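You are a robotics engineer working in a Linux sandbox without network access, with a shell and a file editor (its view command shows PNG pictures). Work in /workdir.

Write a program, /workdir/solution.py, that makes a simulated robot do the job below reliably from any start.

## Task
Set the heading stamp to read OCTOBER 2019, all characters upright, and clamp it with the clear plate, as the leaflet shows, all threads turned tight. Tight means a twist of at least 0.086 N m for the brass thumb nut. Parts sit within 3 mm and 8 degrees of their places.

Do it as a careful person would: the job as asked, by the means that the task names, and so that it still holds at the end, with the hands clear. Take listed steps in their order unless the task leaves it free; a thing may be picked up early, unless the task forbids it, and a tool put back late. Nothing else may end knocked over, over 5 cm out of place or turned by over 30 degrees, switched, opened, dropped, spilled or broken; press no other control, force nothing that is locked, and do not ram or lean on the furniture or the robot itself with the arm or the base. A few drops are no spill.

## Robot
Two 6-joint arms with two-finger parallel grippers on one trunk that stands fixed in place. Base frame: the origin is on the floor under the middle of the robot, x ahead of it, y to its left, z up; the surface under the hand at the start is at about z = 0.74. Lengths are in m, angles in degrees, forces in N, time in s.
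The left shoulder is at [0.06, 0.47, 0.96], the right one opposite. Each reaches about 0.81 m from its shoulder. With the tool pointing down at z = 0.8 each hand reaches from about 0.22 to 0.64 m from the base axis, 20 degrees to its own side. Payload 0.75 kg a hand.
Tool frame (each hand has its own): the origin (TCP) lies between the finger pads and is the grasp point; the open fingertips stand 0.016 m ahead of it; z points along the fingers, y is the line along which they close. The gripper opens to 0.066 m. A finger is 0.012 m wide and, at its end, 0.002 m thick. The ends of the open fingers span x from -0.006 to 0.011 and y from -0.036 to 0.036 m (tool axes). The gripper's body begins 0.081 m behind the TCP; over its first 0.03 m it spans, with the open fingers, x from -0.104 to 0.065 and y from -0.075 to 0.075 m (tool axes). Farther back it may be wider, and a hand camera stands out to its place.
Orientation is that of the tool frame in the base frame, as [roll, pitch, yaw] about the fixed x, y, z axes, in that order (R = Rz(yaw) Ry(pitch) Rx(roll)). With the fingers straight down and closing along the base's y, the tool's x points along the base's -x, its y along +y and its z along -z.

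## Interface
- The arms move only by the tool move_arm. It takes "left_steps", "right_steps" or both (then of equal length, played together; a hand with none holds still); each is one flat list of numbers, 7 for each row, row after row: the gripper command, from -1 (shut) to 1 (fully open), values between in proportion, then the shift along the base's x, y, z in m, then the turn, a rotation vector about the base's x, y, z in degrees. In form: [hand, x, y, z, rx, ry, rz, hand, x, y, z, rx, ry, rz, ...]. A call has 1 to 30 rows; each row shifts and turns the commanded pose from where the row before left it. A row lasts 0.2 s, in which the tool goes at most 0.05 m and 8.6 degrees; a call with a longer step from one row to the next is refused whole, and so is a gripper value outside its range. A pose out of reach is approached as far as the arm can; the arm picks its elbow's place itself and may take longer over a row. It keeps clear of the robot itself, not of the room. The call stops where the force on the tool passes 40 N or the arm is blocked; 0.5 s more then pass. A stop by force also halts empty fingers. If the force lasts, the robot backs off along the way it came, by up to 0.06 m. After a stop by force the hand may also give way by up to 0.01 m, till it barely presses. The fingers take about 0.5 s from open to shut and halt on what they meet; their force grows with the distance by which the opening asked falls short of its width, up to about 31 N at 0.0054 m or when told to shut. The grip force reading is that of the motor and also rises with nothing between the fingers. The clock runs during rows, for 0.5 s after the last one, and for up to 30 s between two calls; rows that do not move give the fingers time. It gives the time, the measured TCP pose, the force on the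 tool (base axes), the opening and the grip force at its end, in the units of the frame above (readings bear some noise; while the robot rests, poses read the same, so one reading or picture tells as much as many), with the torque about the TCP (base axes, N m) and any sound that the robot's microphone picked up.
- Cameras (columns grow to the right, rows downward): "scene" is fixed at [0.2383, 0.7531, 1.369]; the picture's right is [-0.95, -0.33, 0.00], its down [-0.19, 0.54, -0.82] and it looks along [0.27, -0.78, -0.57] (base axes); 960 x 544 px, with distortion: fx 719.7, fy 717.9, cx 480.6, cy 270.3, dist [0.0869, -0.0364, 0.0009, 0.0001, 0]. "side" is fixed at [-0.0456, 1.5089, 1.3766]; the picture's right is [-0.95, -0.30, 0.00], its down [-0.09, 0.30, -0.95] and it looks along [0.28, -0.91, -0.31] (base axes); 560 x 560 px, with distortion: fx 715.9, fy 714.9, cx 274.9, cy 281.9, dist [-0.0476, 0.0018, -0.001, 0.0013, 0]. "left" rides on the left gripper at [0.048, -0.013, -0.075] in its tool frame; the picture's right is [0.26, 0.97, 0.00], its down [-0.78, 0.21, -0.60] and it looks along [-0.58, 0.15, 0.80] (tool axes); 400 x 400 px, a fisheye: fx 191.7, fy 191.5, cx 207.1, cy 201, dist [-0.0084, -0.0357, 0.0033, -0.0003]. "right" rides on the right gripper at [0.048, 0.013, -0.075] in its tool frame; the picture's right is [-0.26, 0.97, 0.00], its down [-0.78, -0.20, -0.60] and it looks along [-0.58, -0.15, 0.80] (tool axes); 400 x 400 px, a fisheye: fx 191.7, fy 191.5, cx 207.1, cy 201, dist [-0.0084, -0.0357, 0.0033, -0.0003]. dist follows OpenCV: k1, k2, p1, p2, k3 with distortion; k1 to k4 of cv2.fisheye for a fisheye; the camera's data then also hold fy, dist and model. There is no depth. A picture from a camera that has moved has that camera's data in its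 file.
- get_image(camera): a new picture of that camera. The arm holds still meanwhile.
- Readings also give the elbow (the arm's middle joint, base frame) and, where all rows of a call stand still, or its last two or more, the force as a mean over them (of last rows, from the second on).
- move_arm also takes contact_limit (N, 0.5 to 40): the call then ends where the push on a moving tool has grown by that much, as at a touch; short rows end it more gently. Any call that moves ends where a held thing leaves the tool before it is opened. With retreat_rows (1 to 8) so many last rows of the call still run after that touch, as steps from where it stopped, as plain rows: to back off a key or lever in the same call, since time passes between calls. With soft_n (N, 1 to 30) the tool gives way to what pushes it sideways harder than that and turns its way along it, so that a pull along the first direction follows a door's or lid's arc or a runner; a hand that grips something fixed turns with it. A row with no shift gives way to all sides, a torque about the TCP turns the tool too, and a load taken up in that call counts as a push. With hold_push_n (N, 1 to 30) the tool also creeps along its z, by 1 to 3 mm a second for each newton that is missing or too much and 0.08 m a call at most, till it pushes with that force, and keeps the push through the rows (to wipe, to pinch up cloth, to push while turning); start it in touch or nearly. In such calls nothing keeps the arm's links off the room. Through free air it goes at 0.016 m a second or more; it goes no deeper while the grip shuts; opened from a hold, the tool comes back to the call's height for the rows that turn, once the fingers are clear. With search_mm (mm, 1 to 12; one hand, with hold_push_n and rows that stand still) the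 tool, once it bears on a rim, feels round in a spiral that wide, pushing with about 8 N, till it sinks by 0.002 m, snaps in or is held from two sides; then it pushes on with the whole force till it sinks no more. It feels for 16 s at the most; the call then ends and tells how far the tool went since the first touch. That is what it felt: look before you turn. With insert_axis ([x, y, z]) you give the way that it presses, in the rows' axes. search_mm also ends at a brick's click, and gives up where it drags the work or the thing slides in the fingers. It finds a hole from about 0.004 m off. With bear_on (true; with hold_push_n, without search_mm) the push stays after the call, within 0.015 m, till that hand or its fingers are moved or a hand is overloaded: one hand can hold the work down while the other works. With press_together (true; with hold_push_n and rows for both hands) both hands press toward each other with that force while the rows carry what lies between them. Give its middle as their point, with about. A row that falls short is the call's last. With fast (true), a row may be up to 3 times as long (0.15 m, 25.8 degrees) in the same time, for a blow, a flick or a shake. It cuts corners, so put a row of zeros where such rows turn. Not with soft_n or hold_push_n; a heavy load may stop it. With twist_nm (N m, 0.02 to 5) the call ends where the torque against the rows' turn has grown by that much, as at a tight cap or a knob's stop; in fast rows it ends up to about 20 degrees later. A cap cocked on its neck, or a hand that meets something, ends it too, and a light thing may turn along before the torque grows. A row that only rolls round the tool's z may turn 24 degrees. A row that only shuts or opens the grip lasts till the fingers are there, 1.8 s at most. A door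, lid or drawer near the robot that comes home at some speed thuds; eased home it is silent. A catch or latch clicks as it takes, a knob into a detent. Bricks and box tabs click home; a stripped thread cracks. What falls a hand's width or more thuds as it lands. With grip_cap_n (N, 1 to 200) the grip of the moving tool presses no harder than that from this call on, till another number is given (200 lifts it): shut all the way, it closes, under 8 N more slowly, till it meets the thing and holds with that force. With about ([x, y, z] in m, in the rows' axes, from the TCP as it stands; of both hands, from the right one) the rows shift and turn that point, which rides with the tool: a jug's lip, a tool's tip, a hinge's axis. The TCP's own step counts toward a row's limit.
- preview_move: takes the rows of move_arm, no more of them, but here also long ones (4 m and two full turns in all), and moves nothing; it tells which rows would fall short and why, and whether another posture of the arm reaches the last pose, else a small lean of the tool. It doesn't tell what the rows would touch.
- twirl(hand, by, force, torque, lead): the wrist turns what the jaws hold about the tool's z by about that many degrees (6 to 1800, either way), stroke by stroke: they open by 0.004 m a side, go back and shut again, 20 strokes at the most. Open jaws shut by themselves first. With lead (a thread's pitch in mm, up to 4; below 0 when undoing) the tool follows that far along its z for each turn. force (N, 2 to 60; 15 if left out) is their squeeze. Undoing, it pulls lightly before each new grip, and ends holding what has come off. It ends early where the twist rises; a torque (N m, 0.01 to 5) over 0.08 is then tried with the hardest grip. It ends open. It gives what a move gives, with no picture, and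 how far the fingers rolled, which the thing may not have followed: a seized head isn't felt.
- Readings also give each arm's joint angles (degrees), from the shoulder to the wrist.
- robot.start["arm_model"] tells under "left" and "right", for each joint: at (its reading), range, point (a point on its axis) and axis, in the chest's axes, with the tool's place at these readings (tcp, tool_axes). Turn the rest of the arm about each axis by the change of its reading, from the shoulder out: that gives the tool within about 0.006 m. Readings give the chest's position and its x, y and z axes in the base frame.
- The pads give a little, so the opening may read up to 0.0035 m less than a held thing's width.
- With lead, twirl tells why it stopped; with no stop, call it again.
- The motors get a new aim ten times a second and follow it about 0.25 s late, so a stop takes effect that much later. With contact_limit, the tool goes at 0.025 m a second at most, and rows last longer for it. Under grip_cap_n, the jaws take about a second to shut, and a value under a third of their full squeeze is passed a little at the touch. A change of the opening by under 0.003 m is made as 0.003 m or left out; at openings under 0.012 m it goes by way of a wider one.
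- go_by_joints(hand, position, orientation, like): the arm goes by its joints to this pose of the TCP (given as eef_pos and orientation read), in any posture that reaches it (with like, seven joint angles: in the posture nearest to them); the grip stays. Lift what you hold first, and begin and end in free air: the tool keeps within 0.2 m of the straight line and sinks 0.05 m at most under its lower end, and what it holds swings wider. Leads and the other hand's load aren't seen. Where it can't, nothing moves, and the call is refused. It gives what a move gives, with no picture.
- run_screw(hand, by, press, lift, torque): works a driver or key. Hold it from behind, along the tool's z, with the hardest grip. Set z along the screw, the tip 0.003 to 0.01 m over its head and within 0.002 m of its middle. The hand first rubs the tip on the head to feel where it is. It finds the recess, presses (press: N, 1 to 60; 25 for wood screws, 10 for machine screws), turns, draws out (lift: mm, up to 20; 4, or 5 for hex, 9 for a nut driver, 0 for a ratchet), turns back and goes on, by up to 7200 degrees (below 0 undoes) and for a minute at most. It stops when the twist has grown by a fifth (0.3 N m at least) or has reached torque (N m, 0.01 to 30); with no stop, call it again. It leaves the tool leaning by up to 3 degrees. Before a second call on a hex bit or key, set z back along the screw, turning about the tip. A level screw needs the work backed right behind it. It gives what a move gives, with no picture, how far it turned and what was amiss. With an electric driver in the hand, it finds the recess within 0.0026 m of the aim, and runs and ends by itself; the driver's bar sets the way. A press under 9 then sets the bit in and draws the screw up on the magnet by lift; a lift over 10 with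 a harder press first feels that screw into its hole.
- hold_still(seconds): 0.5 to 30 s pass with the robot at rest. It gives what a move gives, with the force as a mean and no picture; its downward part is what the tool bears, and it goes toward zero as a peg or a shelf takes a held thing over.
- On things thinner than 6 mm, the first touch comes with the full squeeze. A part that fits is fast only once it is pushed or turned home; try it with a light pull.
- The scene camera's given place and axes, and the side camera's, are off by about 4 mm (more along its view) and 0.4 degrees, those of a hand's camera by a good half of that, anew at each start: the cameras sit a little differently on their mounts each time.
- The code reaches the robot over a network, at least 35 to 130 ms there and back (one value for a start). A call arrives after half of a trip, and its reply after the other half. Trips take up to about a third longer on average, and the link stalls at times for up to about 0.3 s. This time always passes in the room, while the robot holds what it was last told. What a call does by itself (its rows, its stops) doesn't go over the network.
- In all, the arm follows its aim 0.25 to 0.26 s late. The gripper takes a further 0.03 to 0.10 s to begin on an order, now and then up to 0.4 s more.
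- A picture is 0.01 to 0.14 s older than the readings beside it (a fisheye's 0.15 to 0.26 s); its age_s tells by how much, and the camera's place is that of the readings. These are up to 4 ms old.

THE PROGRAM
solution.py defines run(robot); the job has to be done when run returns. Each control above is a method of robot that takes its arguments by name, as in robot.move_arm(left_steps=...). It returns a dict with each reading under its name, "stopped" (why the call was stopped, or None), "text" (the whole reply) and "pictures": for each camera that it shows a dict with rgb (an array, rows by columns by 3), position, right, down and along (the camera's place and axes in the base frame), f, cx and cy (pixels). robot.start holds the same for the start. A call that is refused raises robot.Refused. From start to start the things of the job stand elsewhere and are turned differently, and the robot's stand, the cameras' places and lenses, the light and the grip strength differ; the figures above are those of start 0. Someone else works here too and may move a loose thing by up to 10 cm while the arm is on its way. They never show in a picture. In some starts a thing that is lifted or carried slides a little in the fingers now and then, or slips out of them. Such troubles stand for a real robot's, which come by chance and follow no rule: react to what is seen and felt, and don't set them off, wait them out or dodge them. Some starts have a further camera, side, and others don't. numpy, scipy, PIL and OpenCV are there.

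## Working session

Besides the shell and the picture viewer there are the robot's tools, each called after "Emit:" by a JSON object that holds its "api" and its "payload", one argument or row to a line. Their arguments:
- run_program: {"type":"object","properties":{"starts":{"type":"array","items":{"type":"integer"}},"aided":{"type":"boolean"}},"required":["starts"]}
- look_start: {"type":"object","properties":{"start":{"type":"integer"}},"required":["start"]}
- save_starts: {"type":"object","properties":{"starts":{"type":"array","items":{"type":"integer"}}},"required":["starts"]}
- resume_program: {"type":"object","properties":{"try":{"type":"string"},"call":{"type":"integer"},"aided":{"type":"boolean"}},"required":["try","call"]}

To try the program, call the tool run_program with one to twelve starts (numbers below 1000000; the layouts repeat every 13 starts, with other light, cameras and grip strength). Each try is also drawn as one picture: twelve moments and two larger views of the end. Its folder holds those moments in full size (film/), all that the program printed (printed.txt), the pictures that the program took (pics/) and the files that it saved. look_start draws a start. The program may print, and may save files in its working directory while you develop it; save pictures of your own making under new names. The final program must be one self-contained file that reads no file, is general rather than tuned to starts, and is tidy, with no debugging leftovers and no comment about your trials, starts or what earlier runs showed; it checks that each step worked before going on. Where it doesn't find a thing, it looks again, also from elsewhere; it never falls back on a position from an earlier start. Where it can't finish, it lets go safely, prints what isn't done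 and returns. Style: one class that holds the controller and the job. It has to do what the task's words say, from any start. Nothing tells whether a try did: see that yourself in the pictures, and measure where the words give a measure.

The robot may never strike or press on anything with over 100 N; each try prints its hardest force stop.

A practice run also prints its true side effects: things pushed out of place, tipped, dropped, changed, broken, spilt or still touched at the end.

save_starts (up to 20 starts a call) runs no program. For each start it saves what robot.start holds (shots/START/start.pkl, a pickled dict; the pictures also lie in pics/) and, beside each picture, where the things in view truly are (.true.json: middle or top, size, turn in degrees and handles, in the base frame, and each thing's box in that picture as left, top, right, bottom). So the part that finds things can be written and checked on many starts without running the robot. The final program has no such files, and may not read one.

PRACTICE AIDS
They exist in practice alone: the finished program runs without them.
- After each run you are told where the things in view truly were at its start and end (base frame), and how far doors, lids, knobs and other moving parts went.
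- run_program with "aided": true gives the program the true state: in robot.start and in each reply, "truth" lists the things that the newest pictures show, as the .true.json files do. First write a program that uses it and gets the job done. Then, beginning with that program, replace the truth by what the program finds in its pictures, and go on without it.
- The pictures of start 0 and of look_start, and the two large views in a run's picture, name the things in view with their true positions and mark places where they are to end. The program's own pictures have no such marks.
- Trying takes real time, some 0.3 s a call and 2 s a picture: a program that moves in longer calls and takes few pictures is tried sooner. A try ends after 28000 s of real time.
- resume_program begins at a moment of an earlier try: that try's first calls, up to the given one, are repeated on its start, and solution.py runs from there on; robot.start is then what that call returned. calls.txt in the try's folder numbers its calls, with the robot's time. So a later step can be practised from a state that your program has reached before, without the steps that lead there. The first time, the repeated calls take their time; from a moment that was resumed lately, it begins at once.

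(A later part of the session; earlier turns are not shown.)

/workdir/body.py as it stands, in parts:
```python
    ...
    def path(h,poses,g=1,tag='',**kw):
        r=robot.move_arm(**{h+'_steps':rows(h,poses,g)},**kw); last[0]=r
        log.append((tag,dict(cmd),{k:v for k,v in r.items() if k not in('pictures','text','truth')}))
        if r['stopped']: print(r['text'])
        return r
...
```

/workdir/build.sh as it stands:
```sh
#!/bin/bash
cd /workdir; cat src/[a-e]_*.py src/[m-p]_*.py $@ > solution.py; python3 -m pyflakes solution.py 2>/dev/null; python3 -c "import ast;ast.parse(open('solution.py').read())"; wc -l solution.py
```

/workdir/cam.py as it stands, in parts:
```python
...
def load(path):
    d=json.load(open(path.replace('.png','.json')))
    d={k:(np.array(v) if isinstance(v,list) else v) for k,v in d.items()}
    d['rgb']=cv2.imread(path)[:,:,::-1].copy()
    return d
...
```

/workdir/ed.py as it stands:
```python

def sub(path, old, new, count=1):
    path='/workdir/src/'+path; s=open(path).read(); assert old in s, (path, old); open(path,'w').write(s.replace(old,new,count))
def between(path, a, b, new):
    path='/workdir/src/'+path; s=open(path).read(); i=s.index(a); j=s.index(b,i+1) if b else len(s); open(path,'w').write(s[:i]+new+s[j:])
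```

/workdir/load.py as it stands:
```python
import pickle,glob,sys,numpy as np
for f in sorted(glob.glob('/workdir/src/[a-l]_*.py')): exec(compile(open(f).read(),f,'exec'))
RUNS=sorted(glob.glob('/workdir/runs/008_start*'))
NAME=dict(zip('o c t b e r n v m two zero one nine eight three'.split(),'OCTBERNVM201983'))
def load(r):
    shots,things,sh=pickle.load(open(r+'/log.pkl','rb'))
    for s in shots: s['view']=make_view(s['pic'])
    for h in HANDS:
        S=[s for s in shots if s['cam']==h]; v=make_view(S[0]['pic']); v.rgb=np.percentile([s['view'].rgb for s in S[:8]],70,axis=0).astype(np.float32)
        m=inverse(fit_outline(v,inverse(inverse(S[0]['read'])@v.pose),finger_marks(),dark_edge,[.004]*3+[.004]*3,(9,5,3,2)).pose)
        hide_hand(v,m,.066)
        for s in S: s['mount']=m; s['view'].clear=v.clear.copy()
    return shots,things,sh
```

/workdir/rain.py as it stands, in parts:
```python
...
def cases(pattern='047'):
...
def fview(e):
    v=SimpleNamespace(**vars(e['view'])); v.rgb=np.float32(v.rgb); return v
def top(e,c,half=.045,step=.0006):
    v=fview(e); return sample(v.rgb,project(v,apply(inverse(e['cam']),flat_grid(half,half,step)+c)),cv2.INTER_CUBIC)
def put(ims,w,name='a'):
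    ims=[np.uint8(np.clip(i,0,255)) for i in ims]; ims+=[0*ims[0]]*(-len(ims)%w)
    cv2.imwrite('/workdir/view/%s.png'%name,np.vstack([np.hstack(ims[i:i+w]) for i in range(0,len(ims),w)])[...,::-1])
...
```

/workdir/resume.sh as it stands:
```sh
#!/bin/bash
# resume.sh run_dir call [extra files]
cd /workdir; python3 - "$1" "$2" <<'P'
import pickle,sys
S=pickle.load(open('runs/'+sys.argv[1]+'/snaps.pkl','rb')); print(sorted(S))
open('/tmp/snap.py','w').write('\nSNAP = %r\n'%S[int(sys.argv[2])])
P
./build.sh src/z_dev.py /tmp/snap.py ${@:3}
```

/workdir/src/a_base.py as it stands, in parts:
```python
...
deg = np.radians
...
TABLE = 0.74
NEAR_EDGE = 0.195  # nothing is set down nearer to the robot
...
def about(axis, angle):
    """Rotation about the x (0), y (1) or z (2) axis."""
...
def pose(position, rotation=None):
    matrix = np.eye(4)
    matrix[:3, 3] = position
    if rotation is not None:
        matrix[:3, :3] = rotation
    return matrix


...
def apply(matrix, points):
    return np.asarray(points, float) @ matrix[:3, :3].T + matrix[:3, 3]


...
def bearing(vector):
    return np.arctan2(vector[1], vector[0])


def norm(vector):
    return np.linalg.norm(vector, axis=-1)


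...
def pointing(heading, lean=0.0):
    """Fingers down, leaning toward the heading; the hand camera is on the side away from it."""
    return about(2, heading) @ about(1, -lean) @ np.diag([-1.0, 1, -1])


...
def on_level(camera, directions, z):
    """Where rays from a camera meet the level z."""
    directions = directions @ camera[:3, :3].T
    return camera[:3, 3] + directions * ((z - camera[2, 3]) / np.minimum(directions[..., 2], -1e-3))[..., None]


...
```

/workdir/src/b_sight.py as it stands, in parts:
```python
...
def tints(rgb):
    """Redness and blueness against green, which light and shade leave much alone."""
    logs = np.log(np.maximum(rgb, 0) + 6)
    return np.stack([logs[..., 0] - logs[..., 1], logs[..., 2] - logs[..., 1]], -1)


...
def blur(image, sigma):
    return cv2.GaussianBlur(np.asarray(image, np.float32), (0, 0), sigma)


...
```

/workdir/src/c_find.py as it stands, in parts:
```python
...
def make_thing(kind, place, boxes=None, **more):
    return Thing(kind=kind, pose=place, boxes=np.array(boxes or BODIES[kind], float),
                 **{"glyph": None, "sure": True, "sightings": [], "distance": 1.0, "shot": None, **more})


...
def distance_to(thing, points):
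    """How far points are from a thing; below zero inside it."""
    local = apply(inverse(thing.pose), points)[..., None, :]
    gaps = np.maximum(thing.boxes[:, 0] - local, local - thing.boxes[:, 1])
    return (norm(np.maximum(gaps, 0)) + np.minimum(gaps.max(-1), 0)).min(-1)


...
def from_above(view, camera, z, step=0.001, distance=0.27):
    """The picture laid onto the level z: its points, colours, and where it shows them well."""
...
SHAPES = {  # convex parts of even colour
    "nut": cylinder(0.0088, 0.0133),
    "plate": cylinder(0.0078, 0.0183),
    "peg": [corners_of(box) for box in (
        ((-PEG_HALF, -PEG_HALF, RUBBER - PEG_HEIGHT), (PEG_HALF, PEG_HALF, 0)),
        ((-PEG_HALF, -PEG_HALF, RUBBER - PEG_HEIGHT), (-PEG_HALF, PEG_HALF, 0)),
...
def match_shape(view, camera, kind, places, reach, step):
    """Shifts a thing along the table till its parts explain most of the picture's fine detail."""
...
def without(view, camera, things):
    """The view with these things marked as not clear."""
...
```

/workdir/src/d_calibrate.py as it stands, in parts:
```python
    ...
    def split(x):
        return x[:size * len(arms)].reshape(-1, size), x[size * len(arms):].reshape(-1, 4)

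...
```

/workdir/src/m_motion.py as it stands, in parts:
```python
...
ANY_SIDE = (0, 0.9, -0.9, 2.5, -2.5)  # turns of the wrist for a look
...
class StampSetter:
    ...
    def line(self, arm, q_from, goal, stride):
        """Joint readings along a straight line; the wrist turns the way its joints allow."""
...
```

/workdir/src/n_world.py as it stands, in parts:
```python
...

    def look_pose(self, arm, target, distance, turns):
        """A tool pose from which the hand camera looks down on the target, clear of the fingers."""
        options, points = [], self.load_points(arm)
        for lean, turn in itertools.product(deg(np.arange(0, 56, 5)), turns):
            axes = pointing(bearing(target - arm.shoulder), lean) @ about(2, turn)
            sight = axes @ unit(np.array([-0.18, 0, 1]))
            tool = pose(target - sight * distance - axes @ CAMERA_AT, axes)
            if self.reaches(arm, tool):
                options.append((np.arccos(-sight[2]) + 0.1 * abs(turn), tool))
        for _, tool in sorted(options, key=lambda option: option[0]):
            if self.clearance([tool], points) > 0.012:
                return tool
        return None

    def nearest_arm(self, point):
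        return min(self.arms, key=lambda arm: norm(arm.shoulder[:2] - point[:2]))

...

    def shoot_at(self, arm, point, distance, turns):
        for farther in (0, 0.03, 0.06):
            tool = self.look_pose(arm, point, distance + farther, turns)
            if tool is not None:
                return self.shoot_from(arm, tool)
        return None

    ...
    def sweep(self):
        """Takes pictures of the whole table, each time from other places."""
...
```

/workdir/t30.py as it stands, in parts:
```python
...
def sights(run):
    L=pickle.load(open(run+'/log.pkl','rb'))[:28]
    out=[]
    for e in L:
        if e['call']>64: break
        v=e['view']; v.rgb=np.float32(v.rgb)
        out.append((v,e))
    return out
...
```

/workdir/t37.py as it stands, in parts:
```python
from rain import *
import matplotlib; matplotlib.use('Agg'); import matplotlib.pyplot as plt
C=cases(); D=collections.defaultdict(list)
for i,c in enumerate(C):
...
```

```bash
cd /workdir && python3 - <<'P'
s=open('t37.py').read()
s=s.replace("import matplotlib; matplotlib.use('Agg'); import matplotlib.pyplot as plt\n","")
s=s[:s.index('fig,ax')]+'''
im=np.full((600,1200,3),255,np.uint8)
for x in np.arange(-1,1.01,.1):
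    for o in (0,600): cv2.line(im,(int(o+300+x*500),0),(int(o+300+x*500),599),(225,)*3 if abs(x)>.01 else (0,0,0)) if abs(x)<.6 else 0
for y in np.arange(-1.4,.61,.2): cv2.line(im,(0,int(200-y*280)),(1199,int(200-y*280)),(225,)*3 if abs(y)>.01 else (0,0,0))
for k,col in dict(table=(150,150,150),rack=(0,0,200),frame=(160,160,0),peg=(0,170,0),nut=(0,170,255)).items():
    for a in D[k]:
        for o,j in((0,1),(600,2)): cv2.circle(im,(int(o+300+np.clip(a[0],-.58,.58)*500),int(200-a[j]*280)),2,col,-1)
cv2.imwrite('view/a.png',im)
'''
open('t37.py','w').write(s)
P
python3 t37.py 2>&1 | tail -60
```

```text
0 10 peg 27 90 ['-', '-', '-', '-']
1 10 peg 26 126 ['-', '-', '-', '-']
2 10 peg 25 116 ['-', '-', '-', '-']
3 10 peg 34 0 ['51', '51', '51', '49']
4 10 peg 26 90 ['-', '-', '-', '-']
5 10 peg 8 90 ['pe?6', 'pe6', 'pe6', 'pe6']
6 10 peg 8 90 ['pe3', 'pe1', '-', 'pe2']
7 10 nut 9 90 ['nu5', '-', '-', '-']
8 10 nut 7 0 ['nu5', 'nu6', 'nu6', 'nu6']
9 10 nut 7 0 ['nu6', 'nu6', 'nu6', 'nu6']
10 10 nut 7 0 ['nu5', 'nu5', 'nu6', 'nu6']
11 10 plate 13 0 ['-', 'pl5', 'pl4', '-']
12 13 peg 8 90 ['pe?3', 'pe2', 'pe3', 'pe3']
13 13 peg 8 90 ['pe?3', 'pe3', 'pe3', 'pe2']
14 13 peg 35 38 ['-', '-', '-', '-']
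15 13 peg 8 90 ['-', '-', '-', 'pe3']
16 13 peg 26 90 ['-', '-', '-', '-']
17 13 peg 8 90 ['-', '-', 'pe3', 'pe4']
18 13 peg 16 0 ['34', '33', '33', '-']
19 13 peg 16 0 ['33', '33', '32', '31']
20 13 nut 7 0 ['nu3', 'nu3', 'nu3', 'nu2']
21 13 nut 7 0 ['nu2', 'nu3', 'nu2', 'nu2']
22 13 nut 7 0 ['nu2', 'nu3', 'nu3', 'nu2']
23 13 nut 26 0 ['-', '-', '-', '-']
24 13 nut 7 0 ['nu3', 'nu3', 'nu3', 'nu2']
25 13 nut 7 0 ['nu3', 'nu3', 'nu3', 'nu2']
26 13 nut 7 0 ['nu2', 'nu3', 'nu2', 'nu2']
27 13 plate 37 14 ['-', '-', '-', '-']
28 3 peg 35 0 ['50', '50', '50', '47']
29 3 peg 8 90 ['pe?4', 'pe4', 'pe4', 'pe4']
30 3 peg 29 114 ['-', '-', '-', '-']
31 3 peg 26 90 ['-', '-', '-', '-']
32 3 peg 26 90 ['-', '-', '-', '-']
33 3 peg 8 90 ['pe5', 'pe5', 'pe4', 'pe5']
34 3 peg 8 90 ['pe?4', 'pe4', 'pe4', 'pe4']
35 3 peg 16 0 ['32', '31', '32', '30']
36 3 nut 7 0 ['nu3', 'nu3', 'nu4', 'nu4']
37 3 nut 9 90 ['-', '-', '-', '-']
38 3 nut 7 0 ['nu4', 'nu4', 'nu4', 'nu3']
39 3 nut 7 180 ['-', '-', 'nu3', '-']
40 3 plate 50 21 ['-', '-', '-', '-']
41 8 peg 35 0 ['52', '50', '51', '52']
42 8 peg 8 90 ['-', '-', '-', 'pe7']
43 8 peg 26 90 ['-', '-', '-', '-']
44 8 peg 34 0 ['53', '52', '52', '52']
45 8 peg 26 90 ['-', '-', '-', '-']
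46 8 peg 8 90 ['pe10', 'pe10', 'pe9', 'pe9']
47 8 peg 8 90 ['pe10', 'pe10', 'pe9', 'pe9']
48 8 nut 9 90 ['-', '-', 'nu9', '-']
49 8 nut 7 0 ['nu9', 'nu9', 'nu9', 'nu9']
50 8 plate 23 19 ['-', '-', '-', '-']
```

View /workdir/view/a.png

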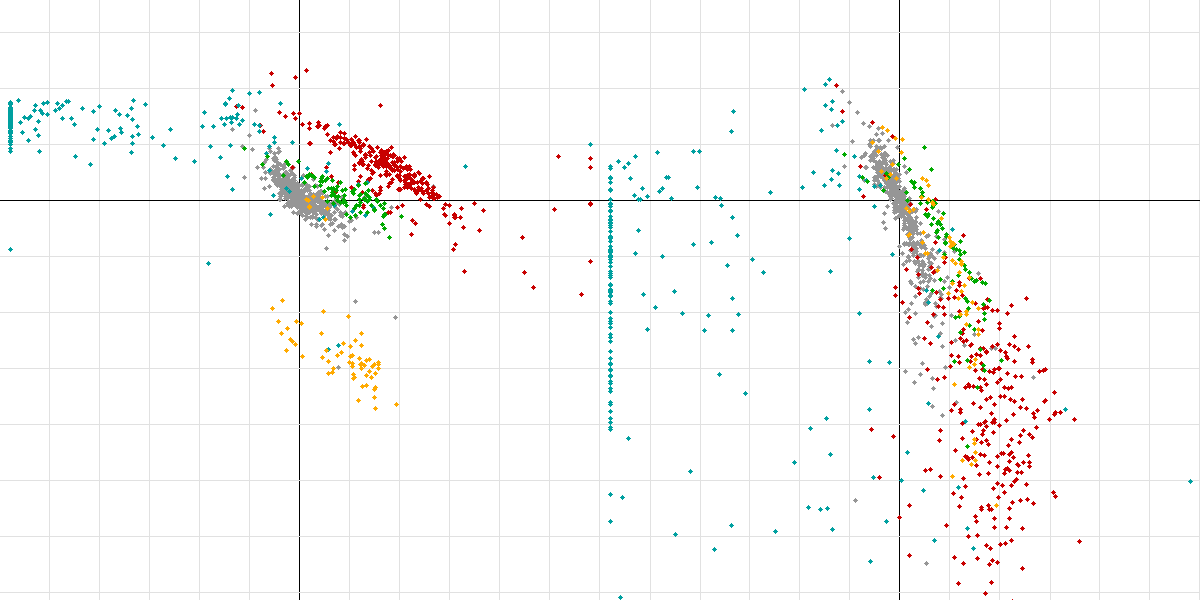

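```bash
cd /workdir && cat > t38.py <<'P'
from rain import *
def looks_of(rgb): return np.dstack([tints(rgb), np.log(rgb[..., 1] + 6)])
def likes(view,camera,known,kind):
    points, rgb, bare = from_above(without(view,camera,known), camera, TABLE + 0.03)
    shown=from_above(without(view,camera,[k for k in known if k.kind=='peg']), camera, TABLE + 0.03)[2]
    looks=looks_of(blur(rgb,1.2))
    red,blue,light=np.moveaxis(looks-np.median(looks[bare&(points[...,0]>NEAR_EDGE)&(points[...,0]<.66)],0),-1,0)
    like = blue < -0.3 if kind == "nut" else (red + 0.17*np.maximum(light,-.6) > 0.025) & (blue > -0.25) & ((red + 0.9*blue < 0.19) | (red > 0.5)) & (light>-.9)
    return points,rgb,shown,like
C=cases(); ims=[]
for i in eval(sys.argv[1]):
    c=C[i]; e=c['shots'][0]; v=fview(e); cam=e['cam']
    known=[make_thing(k,P,b.tolist(),glyph=g) for k,g,P,b in e['things'] if g or k in('rack','leaflet','frame')]
    p,rgb,sh,like=likes(v,cam,known,c['kind']); im=rgb*(.5+.5*sh[...,None]); im[like&sh]=im[like&sh]*[1,.2,1]+[0,0,120]
    im=np.ascontiguousarray(im[92:-93,92:-93]); cv2.putText(im,str(i),(2,14),0,.5,(0,0,255),2); ims.append(im)
put(ims,5)
P
python3 t38.py "0,2,4,11,14,15,16,17,27,30,32,40,42,45,50"
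```

```text
(no output)
```

View /workdir/view/a.png

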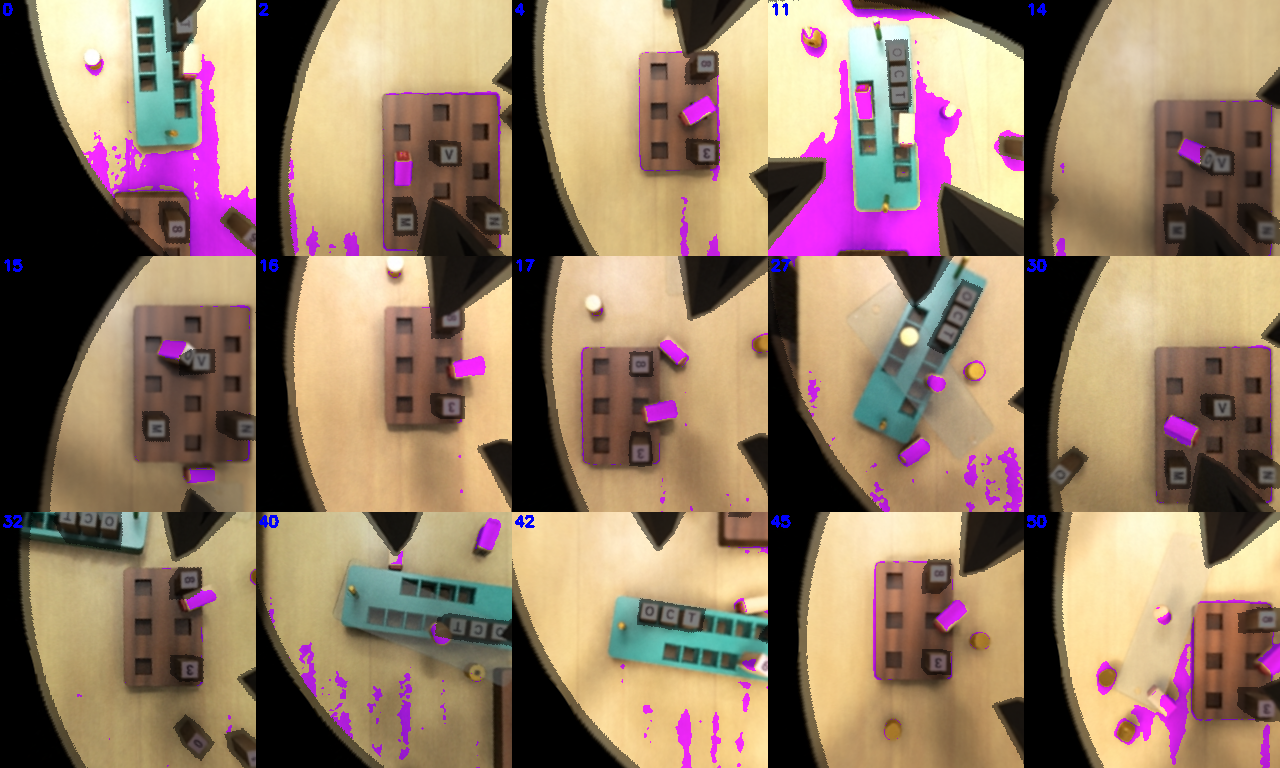

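```bash
cd /workdir && cp -r src /workdir/src_v1 && python3 - <<'P'
from ed import *
sub('n_world.py','''    def look_pose(self, arm, target, distance, turns):''','''    def look_pose(self, arm, target, distance, turns, slant=0.0):''')
sub('n_world.py','''pointing(bearing(target - arm.shoulder), lean) @ about(2, turn)''','''pointing(bearing(target - arm.shoulder), lean) @ about(0, slant) @ about(2, turn)''')
sub('n_world.py','''    def shoot_at(self, arm, point, distance, turns):''','''    def shoot_at(self, arm, point, distance, turns, slant=0.0):''')
sub('n_world.py','''distance + farther, turns)''','''distance + farther, turns, slant)''')
P
cat > src/x_more.py <<'E'

def experiment(s):
    R = np.random.default_rng(1); drops = []
    for arm in s.arms: arm.held = None; arm.in_step = False
    seen = {}
    for shot in s.sweep():
        for t in s.robot.last['truth']:
            if ' peg' in t['name'] and 'holder' not in t['name'] and (t['tilt'] > 10 or t['centre'][2] > .768) or 'nut' in t['name'] or 'plate' in t['name']: seen[tuple(np.round(t['centre'], 2))] = t
    drops.append(dict(first=0, last=s.robot.n, kind='sweep', glyph=None, truth=list(seen.values())))
    for t in seen.values():
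        first = s.robot.n; p = np.array(t['centre']); lost = p + [*R.normal(0, .025, 2), 0]
        near = min(distance_to(o, p) for o in s.things if o.kind in ('rack', 'frame'))
        if near > .035 and 'nut' not in t['name'] and 'plate' not in t['name']: continue
        for shift in [(0, 0), (-0.08, 0), (0, 0.09), (0.08, 0), (0, -0.09)]:
            point = np.r_[lost[:2] + shift, TABLE + 0.02]; s.shoot_at(s.nearest_arm(point), point, 0.2, ANY_SIDE)
        mid = s.robot.n
        for slant in deg([0, 25, -25]): s.shoot_at(s.nearest_arm(p), p, 0.14, ANY_SIDE, slant)
        drops.append(dict(first=first, mid=mid, last=s.robot.n, kind='nut' if 'nut' in t['name'] else 'plate' if 'plate' in t['name'] else 'peg', glyph=None, truth=t))
    pickle.dump(drops, open('drops.pkl', 'wb'))
E
for k in 3 8 10 13; do tail -1 runs/047_start$k/calls.txt; done; ./resume.sh 047_start3 401 src/x_more.py
```

```text
401 892.3 s get_image
329 734.0 s get_image
360 812.9 s get_image
454 1093.0 s get_image
[66, 82, 100, 117, 131, 148, 401]
2030 solution.py
```

Emit:
{"api": "resume_program", "payload": {
  "try": "047_start3",
  "call": 401,
  "aided": true
}}

```text
start 3: the program ran to its end; ended at 1222 s after 223 calls; force stops 0; side effects: none; picture: runs/048_start3/film.png
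truly, at the start (base frame, m): stamp frame middle [0.368, -0.105, 0.765], turned 172.0 degrees; letter o peg middle [0.363, 0.151, 0.756], turned -128.0 degrees; letter c peg middle [0.575, 0.335, 0.756], turned -6.0 degrees; letter t peg middle [0.324, 0.062, 0.756], turned 154.0 degrees; letter o peg middle [0.478, 0.067, 0.756], turned 63.0 degrees; letter b peg middle [0.661, 0.248, 0.756], turned -125.0 degrees; letter e peg middle [0.512, 0.334, 0.756], turned 9.0 degrees; letter r peg middle [0.431, 0.046, 0.756], turned 59.0 degrees; figure two peg middle [0.315, -0.191, 0.756], turned -169.0 degrees; figure zero peg middle [0.511, -0.35, 0.756], turned -129.0 degrees; figure one peg middle [0.568, -0.365, 0.756], turned 104.0 degrees; figure nine peg middle [0.588, -0.242, 0.756], turned 122.0 degrees; clear clamp plate middle [0.579, -0.017, 0.753], turned 75.0 degrees; brass thumb nut middle [0.593, -0.176, 0.747], turned 21.0 degrees; brass thumb nut middle [0.676, -0.334, 0.747], turned 14.0 degrees; letter m peg middle [0.478, 0.153, 0.764], turned -90.0 degrees
truly, at the end (base frame, m): stamp frame middle [0.368, -0.105, 0.765], turned 171.0 degrees; letter o peg middle [0.506, 0.168, 0.766], turned 86.0 degrees; letter c peg middle [0.405, -0.13, 0.758], turned 171.0 degrees; letter t peg middle [0.385, -0.126, 0.758], turned 171.0 degrees; letter o peg middle [0.425, -0.133, 0.758], turned 171.0 degrees; letter b peg middle [0.553, 0.326, 0.748], turned 90.0 degrees; letter e peg middle [0.488, 0.2, 0.766], turned -93.0 degrees; letter r peg middle [0.427, -0.026, 0.748], turned -18.0 degrees; figure two peg middle [0.326, -0.045, 0.748], turned -40.0 degrees; figure zero peg middle [0.555, -0.281, 0.748], turned 5.0 degrees; figure one peg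 middle [0.477, -0.362, 0.756], turned 0.0 degrees; figure nine peg middle [0.512, -0.208, 0.766], turned 118.0 degrees; clear clamp plate middle [0.341, -0.157, 0.768], turned -47.0 degrees; brass thumb nut middle [0.413, -0.176, 0.747], turned 144.0 degrees; brass thumb nut middle [0.34, -0.303, 0.749], turned -33.0 degrees; letter m peg middle [0.474, 0.153, 0.765], turned -90.0 degrees
```

```bash
cd /workdir && tail -5 runs/048_start3/log.txt; ./resume.sh 047_start8 329 src/x_more.py
```

```text
[468]    sync
[511]    sync
[545]    sync
[579]    sync
[616]    sync
[62, 76, 90, 105, 119, 134, 329]
2030 solution.py
```

Emit:
{"api": "resume_program", "payload": {
  "try": "047_start8",
  "call": 329,
  "aided": true
}}

```text
start 8: the program ran to its end; ended at 1115 s after 221 calls; force stops 0; side effects: none; picture: runs/049_start8/film.png
truly, at the start (base frame, m): stamp frame middle [0.435, -0.097, 0.765], turned -8.0 degrees; letter o peg middle [0.473, 0.251, 0.756], turned -129.0 degrees; letter c peg middle [0.326, 0.133, 0.756], turned 6.0 degrees; letter t peg middle [0.513, 0.215, 0.756], turned 150.0 degrees; letter o peg middle [0.604, 0.13, 0.756], turned 35.0 degrees; letter b peg middle [0.426, 0.069, 0.756], turned -120.0 degrees; letter e peg middle [0.343, -0.009, 0.756], turned -155.0 degrees; letter r peg middle [0.653, -0.044, 0.756], turned -11.0 degrees; figure two peg middle [0.625, -0.284, 0.756], turned 86.0 degrees; figure zero peg middle [0.385, -0.341, 0.756], turned -146.0 degrees; figure one peg middle [0.642, -0.413, 0.756], turned -151.0 degrees; figure nine peg middle [0.491, -0.178, 0.756], turned -77.0 degrees; clear clamp plate middle [0.593, -0.153, 0.753], turned -90.0 degrees; brass thumb nut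 middle [0.458, -0.456, 0.747], turned -81.0 degrees; brass thumb nut middle [0.555, -0.356, 0.747], turned 171.0 degrees; figure eight peg middle [0.501, -0.293, 0.764], turned -90.0 degrees
truly, at the end (base frame, m): stamp frame middle [0.435, -0.097, 0.765], turned -8.0 degrees; letter o peg middle [0.534, 0.043, 0.774], turned -120.0 degrees; letter c peg middle [0.397, -0.072, 0.758], turned -8.0 degrees; letter t peg middle [0.418, -0.076, 0.758], turned -8.0 degrees; letter o peg middle [0.377, -0.07, 0.758], turned -8.0 degrees; letter b peg middle [0.545, 0.13, 0.766], turned -50.0 degrees; letter e peg middle [0.493, -0.058, 0.748], turned 100.0 degrees; letter r peg middle [0.653, -0.044, 0.756], turned -11.0 degrees; figure two peg middle [0.557, -0.309, 0.748], turned -30.0 degrees; figure zero peg middle [0.515, -0.332, 0.766], turned 1.0 degrees; figure one peg middle [0.403, -0.379, 0.748], turned 20.0 degrees; figure nine peg middle [0.479, -0.119, 0.775], turned 150.0 degrees; clear clamp plate middle [0.404, -0.288, 0.763], turned -111.0 degrees; brass thumb nut middle [0.364, -0.415, 0.749], turned -27.0 degrees; brass thumb nut middle [0.342, -0.356, 0.747], turned -129.0 degrees; figure peg holder middle [0.48, -0.335, 0.749], turned -90.0 degrees
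```

```bash
cd /workdir && ./resume.sh 047_start10 360 src/x_more.py
```

```text
[62, 76, 90, 105, 360]
2030 solution.py
```

Emit:
{"api": "resume_program", "payload": {
  "try": "047_start10",
  "call": 360,
  "aided": true
}}

```text
start 10: the program ran to its end; ended at 1251 s after 233 calls; force stops 0; side effects: none; picture: runs/050_start10/film.png
truly, at the start (base frame, m): stamp frame middle [0.494, -0.018, 0.765], turned -88.0 degrees; letter o peg middle [0.641, -0.051, 0.756], turned -2.0 degrees; letter c peg middle [0.325, -0.034, 0.756], turned -148.0 degrees; letter t peg middle [0.456, 0.358, 0.756], turned -74.0 degrees; letter o peg middle [0.406, -0.11, 0.756], turned -164.0 degrees; letter b peg middle [0.314, 0.115, 0.756], turned 72.0 degrees; letter e peg middle [0.61, 0.254, 0.756], turned 43.0 degrees; letter r peg middle [0.516, 0.335, 0.756], turned 102.0 degrees; figure two peg middle [0.617, -0.234, 0.756], turned 58.0 degrees; figure zero peg middle [0.352, -0.117, 0.756], turned 146.0 degrees; figure one peg middle [0.556, -0.14, 0.756], turned -89.0 degrees; figure nine peg middle [0.578, -0.207, 0.756], turned -40.0 degrees; clear clamp plate middle [0.637, 0.092, 0.753], turned -90.0 degrees; brass thumb nut middle [0.597, -0.335, 0.747], turned -67.0 degrees; brass thumb nut middle [0.417, -0.02, 0.747], turned 107.0 degrees; letter m peg middle [0.478, 0.153, 0.764], turned -90.0 degrees
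truly, at the end (base frame, m): stamp frame middle [0.494, -0.018, 0.765], turned -88.0 degrees; letter o peg middle [0.641, -0.051, 0.756], turned -2.0 degrees; letter c peg middle [0.511, 0.023, 0.758], turned -88.0 degrees; letter t peg middle [0.512, 0.003, 0.758], turned -88.0 degrees; letter o peg middle [0.51, 0.044, 0.758], turned -87.0 degrees; letter b peg middle [0.22, 0.12, 0.748], turned 151.0 degrees; letter e peg middle [0.546, 0.142, 0.774], turned 26.0 degrees; letter r peg middle [0.477, 0.201, 0.765], turned 0.0 degrees; figure two peg middle [0.563, -0.263, 0.748], turned -51.0 degrees; figure zero peg middle [0.476, -0.003, 0.766], turned -178.0 degrees; figure one peg middle [0.519, -0.032, 0.767], turned -3.0 degrees; figure nine peg middle [0.495, -0.237, 0.766], turned -59.0 degrees; clear clamp plate middle [0.564, -0.012, 0.753], turned -82.0 degrees; brass thumb nut middle [0.385, -0.298, 0.747], turned 150.0 degrees; brass thumb nut middle [0.414, 0.074, 0.749], turned 177.0 degrees; letter m peg middle [0.478, 0.153, 0.764], turned -90.0 degrees
```

```bash
cd /workdir && ./resume.sh 047_start13 454 src/x_more.py
```

```text
[62, 77, 95, 112, 126, 142, 454]
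2030 solution.py
```

Emit:
{"api": "resume_program", "payload": {
  "try": "047_start13",
  "call": 454,
  "aided": true
}}

```text
start 13: the program ran to its end; ended at 1425 s after 202 calls; force stops 0; side effects: none; picture: runs/051_start13/film.png
truly, at the start (base frame, m): stamp frame middle [0.324, -0.175, 0.765], turned -116.0 degrees; letter o peg middle [0.549, 0.023, 0.756], turned -18.0 degrees; letter c peg middle [0.443, 0.036, 0.756], turned 69.0 degrees; letter t peg middle [0.538, 0.298, 0.756], turned -125.0 degrees; letter o peg middle [0.417, 0.164, 0.756], turned -120.0 degrees; letter b peg middle [0.38, 0.113, 0.756], turned -128.0 degrees; letter e peg middle [0.665, 0.231, 0.756], turned 143.0 degrees; letter r peg middle [0.681, 0.324, 0.756], turned -52.0 degrees; figure two peg middle [0.519, -0.029, 0.756], turned -91.0 degrees; figure zero peg middle [0.453, -0.058, 0.756], turned 158.0 degrees; figure one peg middle [0.372, -0.342, 0.756], turned 42.0 degrees; figure nine peg middle [0.61, -0.235, 0.756], turned 119.0 degrees; clear clamp plate middle [0.607, -0.063, 0.753], turned 92.0 degrees; brass thumb nut middle [0.5, -0.173, 0.747], turned -3.0 degrees; brass thumb nut middle [0.691, -0.216, 0.747], turned 139.0 degrees; figure eight peg middle [0.551, -0.243, 0.764], turned -90.0 degrees
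truly, at the end (base frame, m): stamp frame middle [0.324, -0.175, 0.765], turned -116.0 degrees; letter o peg middle [0.367, -0.128, 0.758], turned -116.0 degrees; letter c peg middle [0.359, -0.146, 0.758], turned -117.0 degrees; letter t peg middle [0.349, -0.164, 0.758], turned -117.0 degrees; letter o peg middle [0.546, 0.176, 0.775], turned 155.0 degrees; letter b peg middle [0.588, -0.226, 0.748], turned -40.0 degrees; letter e peg middle [0.518, 0.28, 0.756], turned 60.0 degrees; letter r peg middle [0.556, 0.376, 0.756], turned 118.0 degrees; figure two peg middle [0.581, 0.045, 0.748], turned 94.0 degrees; figure zero peg middle [0.285, -0.028, 0.748], turned 53.0 degrees; figure one peg middle [0.318, -0.287, 0.748], turned 129.0 degrees; figure nine peg middle [0.569, -0.29, 0.766], turned -79.0 degrees; clear clamp plate middle [0.335, -0.212, 0.776], turned -50.0 degrees; brass thumb nut middle [0.312, -0.166, 0.766], turned -79.0 degrees; brass thumb nut middle [0.386, -0.199, 0.747], turned 167.0 degrees; figure peg holder middle [0.53, -0.285, 0.749], turned -90.0 degrees
```

```bash
cd /workdir && cat > rain2.py <<'P'
from rain import *
def cases2():
    cache='/tmp/cases2.pkl'
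    if os.path.exists(cache): return pickle.load(open(cache,'rb'))
    out=[];sweeps=[]
    for r in sorted(glob.glob('/workdir/runs/04[89]_start*')+glob.glob('/workdir/runs/05[01]_start*')):
        L=pickle.load(open(r+'/log.pkl','rb'))
        for e in L: e['cam']=e['tool']@e['mount']
        for d in pickle.load(open(r+'/drops.pkl','rb')):
            es=[e for e in L if d['first']<e['call']<=d['last']]
            if d['kind']=='sweep': sweeps.append(dict(d,run=r.split('start')[1],shots=es)); continue
            ts=[t for t in es[-1]['truth'] if t['name']==d['truth']['name']]
            d['truth']=min(ts,key=lambda t:norm(np.array(t['centre'])-d['truth']['centre']))
            out.append(dict(d,run=r.split('start')[1],ring=[e for e in es if e['call']<=d['mid']],close=[e for e in es if e['call']>d['mid']]))
    pickle.dump((out,sweeps),open(cache,'wb')); return out,sweeps
def known_of(e): return [make_thing(k,P,b.tolist(),glyph=g) for k,g,P,b in e['things'] if g or k in('rack','leaflet','frame')]
def sights_of(es): return [(fview(e),e['cam']) for e in es]
P
cat > stray.py <<'P'
TILTS = {"peg": (90, 40, 65, 120, 180), "nut": (0, 90), "plate": (0, 20)}
def centred(kind, middle, turn):
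    return pose(middle, turn) @ pose(-SHAPES[kind][0].mean(0))

def fit_astray(sights, kind, point):
    def fits(place):
        return [match_shape(*sight, kind, [place], 0.002, 0.001) for sight in sights]
    def agreement(place):
        return sum(fit.score * fit.shown for fit in fits(place))
    def at(level):
        return on_level(pose(eye), point - eye, level)
    eye = sights[0][1][:3, 3]
    turns = [about(2, deg(heading)) @ about(1, deg(tilt)) for tilt in TILTS[kind] for heading in range(0, 360 if tilt else 1, 15 if kind == "peg" else 30)]
    for reach in (0.012, 0.004):
        place = match_shape(*sights[0], kind, [centred(kind, point, turn) for turn in turns], reach, 0.001).pose
        point = apply(place, SHAPES[kind][0].mean(0))
        place = max((centred(kind, at(level), place[:3, :3]) for level in TABLE + np.arange(0.006, 0.075, 0.003)), key=agreement)
        point = apply(place, SHAPES[kind][0].mean(0))
    return place, point, fits(place)
P
cat > t39.py <<'P'
from rain2 import *
import time
exec(open('stray.py').read())
C,S=cases2(); ims=[]
for i,c in enumerate(C):
    t=c['truth']; p=np.array(t['centre']); k=c['kind']
    if t['tilt']<10 and k=='peg': continue
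    sg=sights_of(c['close']); t0=time.time()
    guess=on_level(pose(sg[0][1][:3,3]),p+[0,0,.004*(k=='plate')]-sg[0][1][:3,3],TABLE+.03)
    place,pt,fs=fit_astray(sg,k,guess)
    print(i,c['run'],k,'z',round((p[2]-TABLE)*1e3),t['tilt'],'->',np.round((pt-p)*1e3),round(np.degrees(np.arccos(place[2,2]))),[round(f.score,2) for f in fs],round(time.time()-t0,1))
    for (v,cam),e in zip(sg,c['close']):
        im=np.uint8(np.clip(top(e,pt,.032,.0006),0,255)).copy()
        for part in SHAPES[k][:3:2]:
            q=(on_level(pose(cam[:3,3]),apply(place,part)-cam[:3,3],pt[2])-pt)[:,:2]*[1,-1]/.0006+53
            cv2.polylines(im,[np.int32(cv2.convexHull(np.float32(q)).round())],True,(0,0,255),1)
        cv2.putText(im,str(i),(2,12),0,.4,(0,0,255),1); ims.append(im)
put(ims[:84],12)
P
python3 t39.py
```

```text
0 3 peg z 26 90 -> [-0.  4. -2.] 90 [np.float32(0.52), np.float32(0.51), np.float32(0.73)] 1.7
1 3 peg z 26 90 -> [ -9.  11. -11.] 90 [np.float32(0.64), np.float32(0.48), np.float32(0.25)] 1.7
2 3 peg z 8 90 -> [ 20. -10.  -2.] 65 [np.float32(0.24), np.float32(0.15), np.float32(0.21)] 1.7
3 3 peg z 8 90 -> [2. 1. 7.] 65 [np.float32(0.58), np.float32(0.56), np.float32(0.29)] 1.7
4 3 peg z 26 90 -> [ -3.   0. -11.] 180 [np.float32(0.41), np.float32(0.27), np.float32(0.27)] 1.7
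5 3 plate z 28 11 -> [1. 3. 2.] 0 [np.float32(0.67), np.float32(0.67), np.float32(0.61)] 0.3
6 3 nut z 7 180 -> [ 2.  4. -1.] 0 [np.float32(0.32), np.float32(0.37), np.float32(0.35)] 0.3
7 3 nut z 9 90 -> [1. 3. 3.] 90 [np.float32(0.64), np.float32(0.5), np.float32(0.39)] 0.3
8 3 peg z 25 27 -> [-7.  4. -1.] 180 [np.float32(0.63), np.float32(0.29), np.float32(0.47)] 1.7
10 8 peg z 26 90 -> [-4. -5. -2.] 90 [np.float32(0.76), np.float32(0.67), np.float32(0.58)] 1.7
11 8 peg z 8 90 -> [-6. -6. 10.] 120 [np.float32(0.35), np.float32(0.17), np.float32(0.2)] 1.7
12 8 peg z 26 90 -> [-6. -3. -8.] 90 [np.float32(0.62), np.float32(0.55), np.float32(0.55)] 1.7
13 8 peg z 8 90 -> [10. 19. -2.] 120 [np.float32(0.38), np.float32(0.23), np.float32(0.11)] 1.7
15 8 plate z 23 19 -> [-9. -2.  4.] 20 [np.float32(0.68), np.float32(0.61), np.float32(0.71)] 0.3
16 8 nut z 9 90 -> [-9. -3.  0.] 90 [np.float32(0.69), np.float32(0.64), np.float32(0.5)] 0.3
17 8 nut z 7 0 -> [-9. -2. -1.] 0 [np.float32(0.79), np.float32(0.7), np.float32(0.71)] 0.3
19 10 peg z 25 116 -> [-0.  3. -1.] 65 [np.float32(0.66), np.float32(0.62), np.float32(0.64)] 1.7
20 10 peg z 8 90 -> [5. 0. 4.] 65 [np.float32(0.58), np.float32(0.28), np.float32(0.3)] 1.7
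21 10 peg z 26 126 -> [ 1.  3. -5.] 120 [np.float32(0.51), np.float32(0.46), np.float32(0.51)] 1.7
22 10 peg z 27 90 -> [-11. -15. -12.] 40 [np.float32(0.35), np.float32(0.12), np.float32(0.1)] 1.7
23 10 peg z 26 90 -> [ 5.  5. -2.] 90 [np.float32(0.71), np.float32(0.68), np.float32(0.56)] 1.7
24 10 plate z 13 0 -> [2. 4. 2.] 0 [np.float32(0.66), np.float32(0.74), np.float32(0.62)] 0.3
25 10 nut z 7 0 -> [ 6.  4. -1.] 0 [np.float32(0.81), np.float32(0.78), np.float32(0.7)] 0.3
26 10 nut z 9 90 -> [1. 3. 0.] 90 [np.float32(0.48), np.float32(0.46), np.float32(0.37)] 0.3
27 13 peg z 35 38 -> [-1. -1. -2.] 40 [np.float32(0.43), np.float32(0.45), np.float32(0.35)] 1.7
28 13 peg z 8 90 -> [-5.  4. -2.] 90 [np.float32(0.52), np.float32(0.64), np.float32(0.66)] 1.7
29 13 peg z 8 90 -> [-1. -0. -2.] 90 [np.float32(0.61), np.float32(0.35), np.float32(0.6)] 1.7
30 13 peg z 8 90 -> [ 1. 12. -2.] 120 [np.float32(0.28), np.float32(0.25), np.float32(0.18)] 1.7
31 13 peg z 26 90 -> [ -8.  -1. -11.] 180 [np.float32(0.48), np.float32(0.33), np.float32(0.22)] 1.7
32 13 plate z 37 14 -> [0. 0. 2.] 20 [np.float32(0.47), np.float32(0.22), np.float32(0.28)] 0.3
33 13 nut z 26 0 -> [-3.  1.  1.] 0 [np.float32(0.42), np.float32(0.64), np.float32(0.47)] 0.3
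34 13 nut z 7 0 -> [-2.  1. -1.] 0 [np.float32(0.71), np.float32(0.78), np.float32(0.71)] 0.3
```

View /workdir/view/a.png

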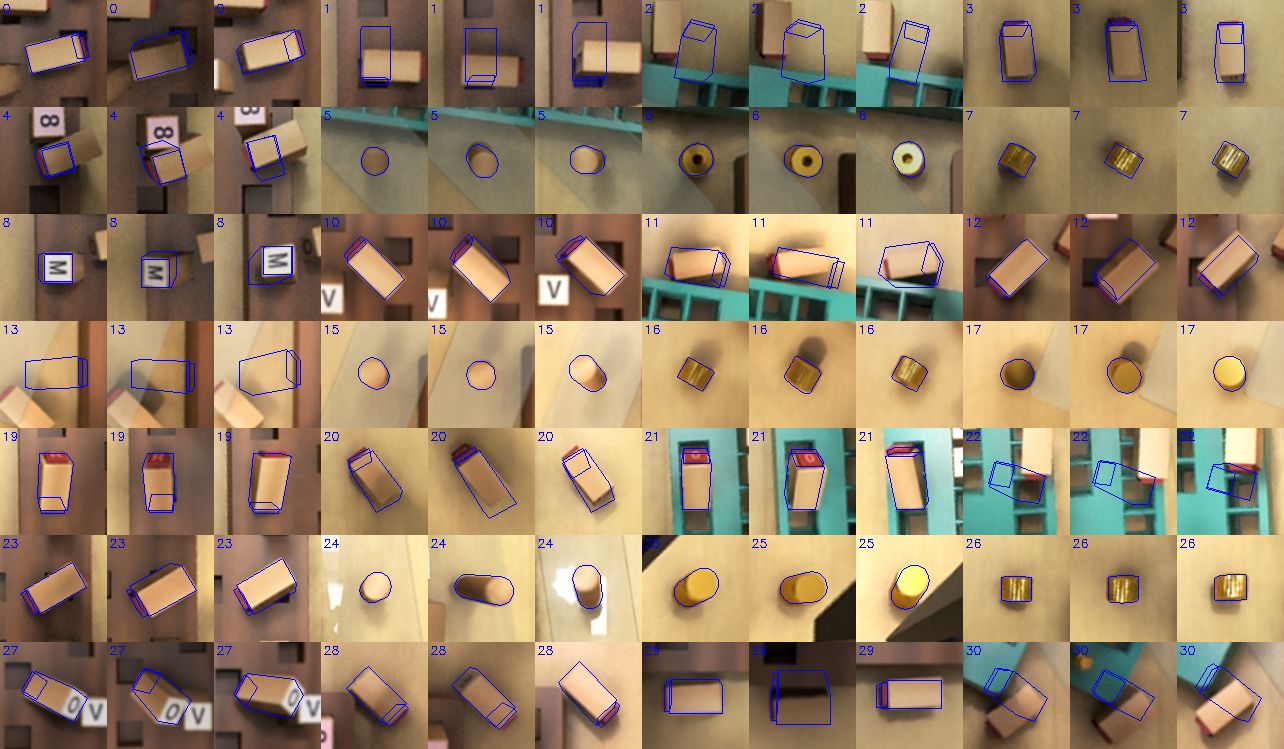

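```bash
cd /workdir && ls stray.py rain2.py t39.py src_v1 | head -5
```

```text
rain2.py
stray.py
t39.py

src_v1:
```

```bash
cd /workdir && ls && wc -l src/*.py && cat final.sh build.sh resume.sh lg.sh
```

```text
__pycache__
ba1.py
ba2.py
ba3.py
ba4.py
ba5.py
ba_data.pkl
body.py
build.sh
calls.py
cam.py
cams.pkl
cov.sh
cover.py
e1.py
e2.py
e3.py
e4.py
e5.py
e6.py
ed.py
ev1.py
final.sh
final_v1.py
fit1.py
fit2.py
fit3.py
fr1.py
fr2.pkl
fr2.py
g1.py
g2.py
glyph_mean.pkl
kin.py
labels.pkl
last.py
lg.sh
load.py
loose.pkl
means.pkl
mounts.pkl
obs1.pkl
obs1.py
off.py
pics
plot.py
pv.py
rain.py
rain2.py
resume.sh
runs
shots
show.py
solution.py
src
src_v1
st.py
start0
stray.py
t.py
t1.py
t10.py
t11.py
t12.py
t13.py
t14.py
t15.py
t16.py
t17.py
t18.py
t19.py
t2.py
t20.py
t21.py
t22.py
t23.py
t24.py
t25.py
t26.py
t27.py
t28.py
t29.py
t3.py
t30.py
t31.py
t32.py
t33.py
t34.py
t35.py
t36.py
t37.py
t38.py
t39.py
t4.py
t5.py
t6.py
t7.py
t8.py
t9.py
view
   175 src/a_base.py
   231 src/b_sight.py
   308 src/c_find.py
    72 src/d_calibrate.py
    43 src/dev_collect.py
    79 src/e_hand.py
   220 src/m_motion.py
   276 src/n_world.py
   301 src/o_skills.py
   296 src/p_job.py
    17 src/x_drop.py
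    28 src/x_glide.py
    13 src/x_lift.py
    28 src/x_map.py
    19 src/x_more.py
    17 src/x_nut.py
    42 src/x_plate.py
    59 src/x_rain.py
    16 src/x_roll.py
     7 src/x_see.py
    12 src/x_text.py
    28 src/x_torque.py
    51 src/z_dev.py
  2338 total
#!/bin/bash
cd /workdir; cat src/[a-e]_*.py src/[m-p]_*.py | grep -v '#DBG' > solution.py; python3 -m py_compile solution.py && wc -l solution.py
#!/bin/bash
cd /workdir; cat src/[a-e]_*.py src/[m-p]_*.py $@ > solution.py; python3 -m pyflakes solution.py 2>/dev/null; python3 -c "import ast;ast.parse(open('solution.py').read())"; wc -l solution.py
#!/bin/bash
# resume.sh run_dir call [extra files]
cd /workdir; python3 - "$1" "$2" <<'P'
import pickle,sys
S=pickle.load(open('runs/'+sys.argv[1]+'/snaps.pkl','rb')); print(sorted(S))
open('/tmp/snap.py','w').write('\nSNAP = %r\n'%S[int(sys.argv[2])])
P
./build.sh src/z_dev.py /tmp/snap.py ${@:3}
#!/bin/bash
# lg.sh run pattern
for d in runs/$1*; do echo "== $d"; grep -E "$2" $d/log.txt | sed 's/  */ /g; s/\[ /[/g; s/ \]/]/g' | cut -c1-${3:-110} | uniq | head -${4:-40}; done
```

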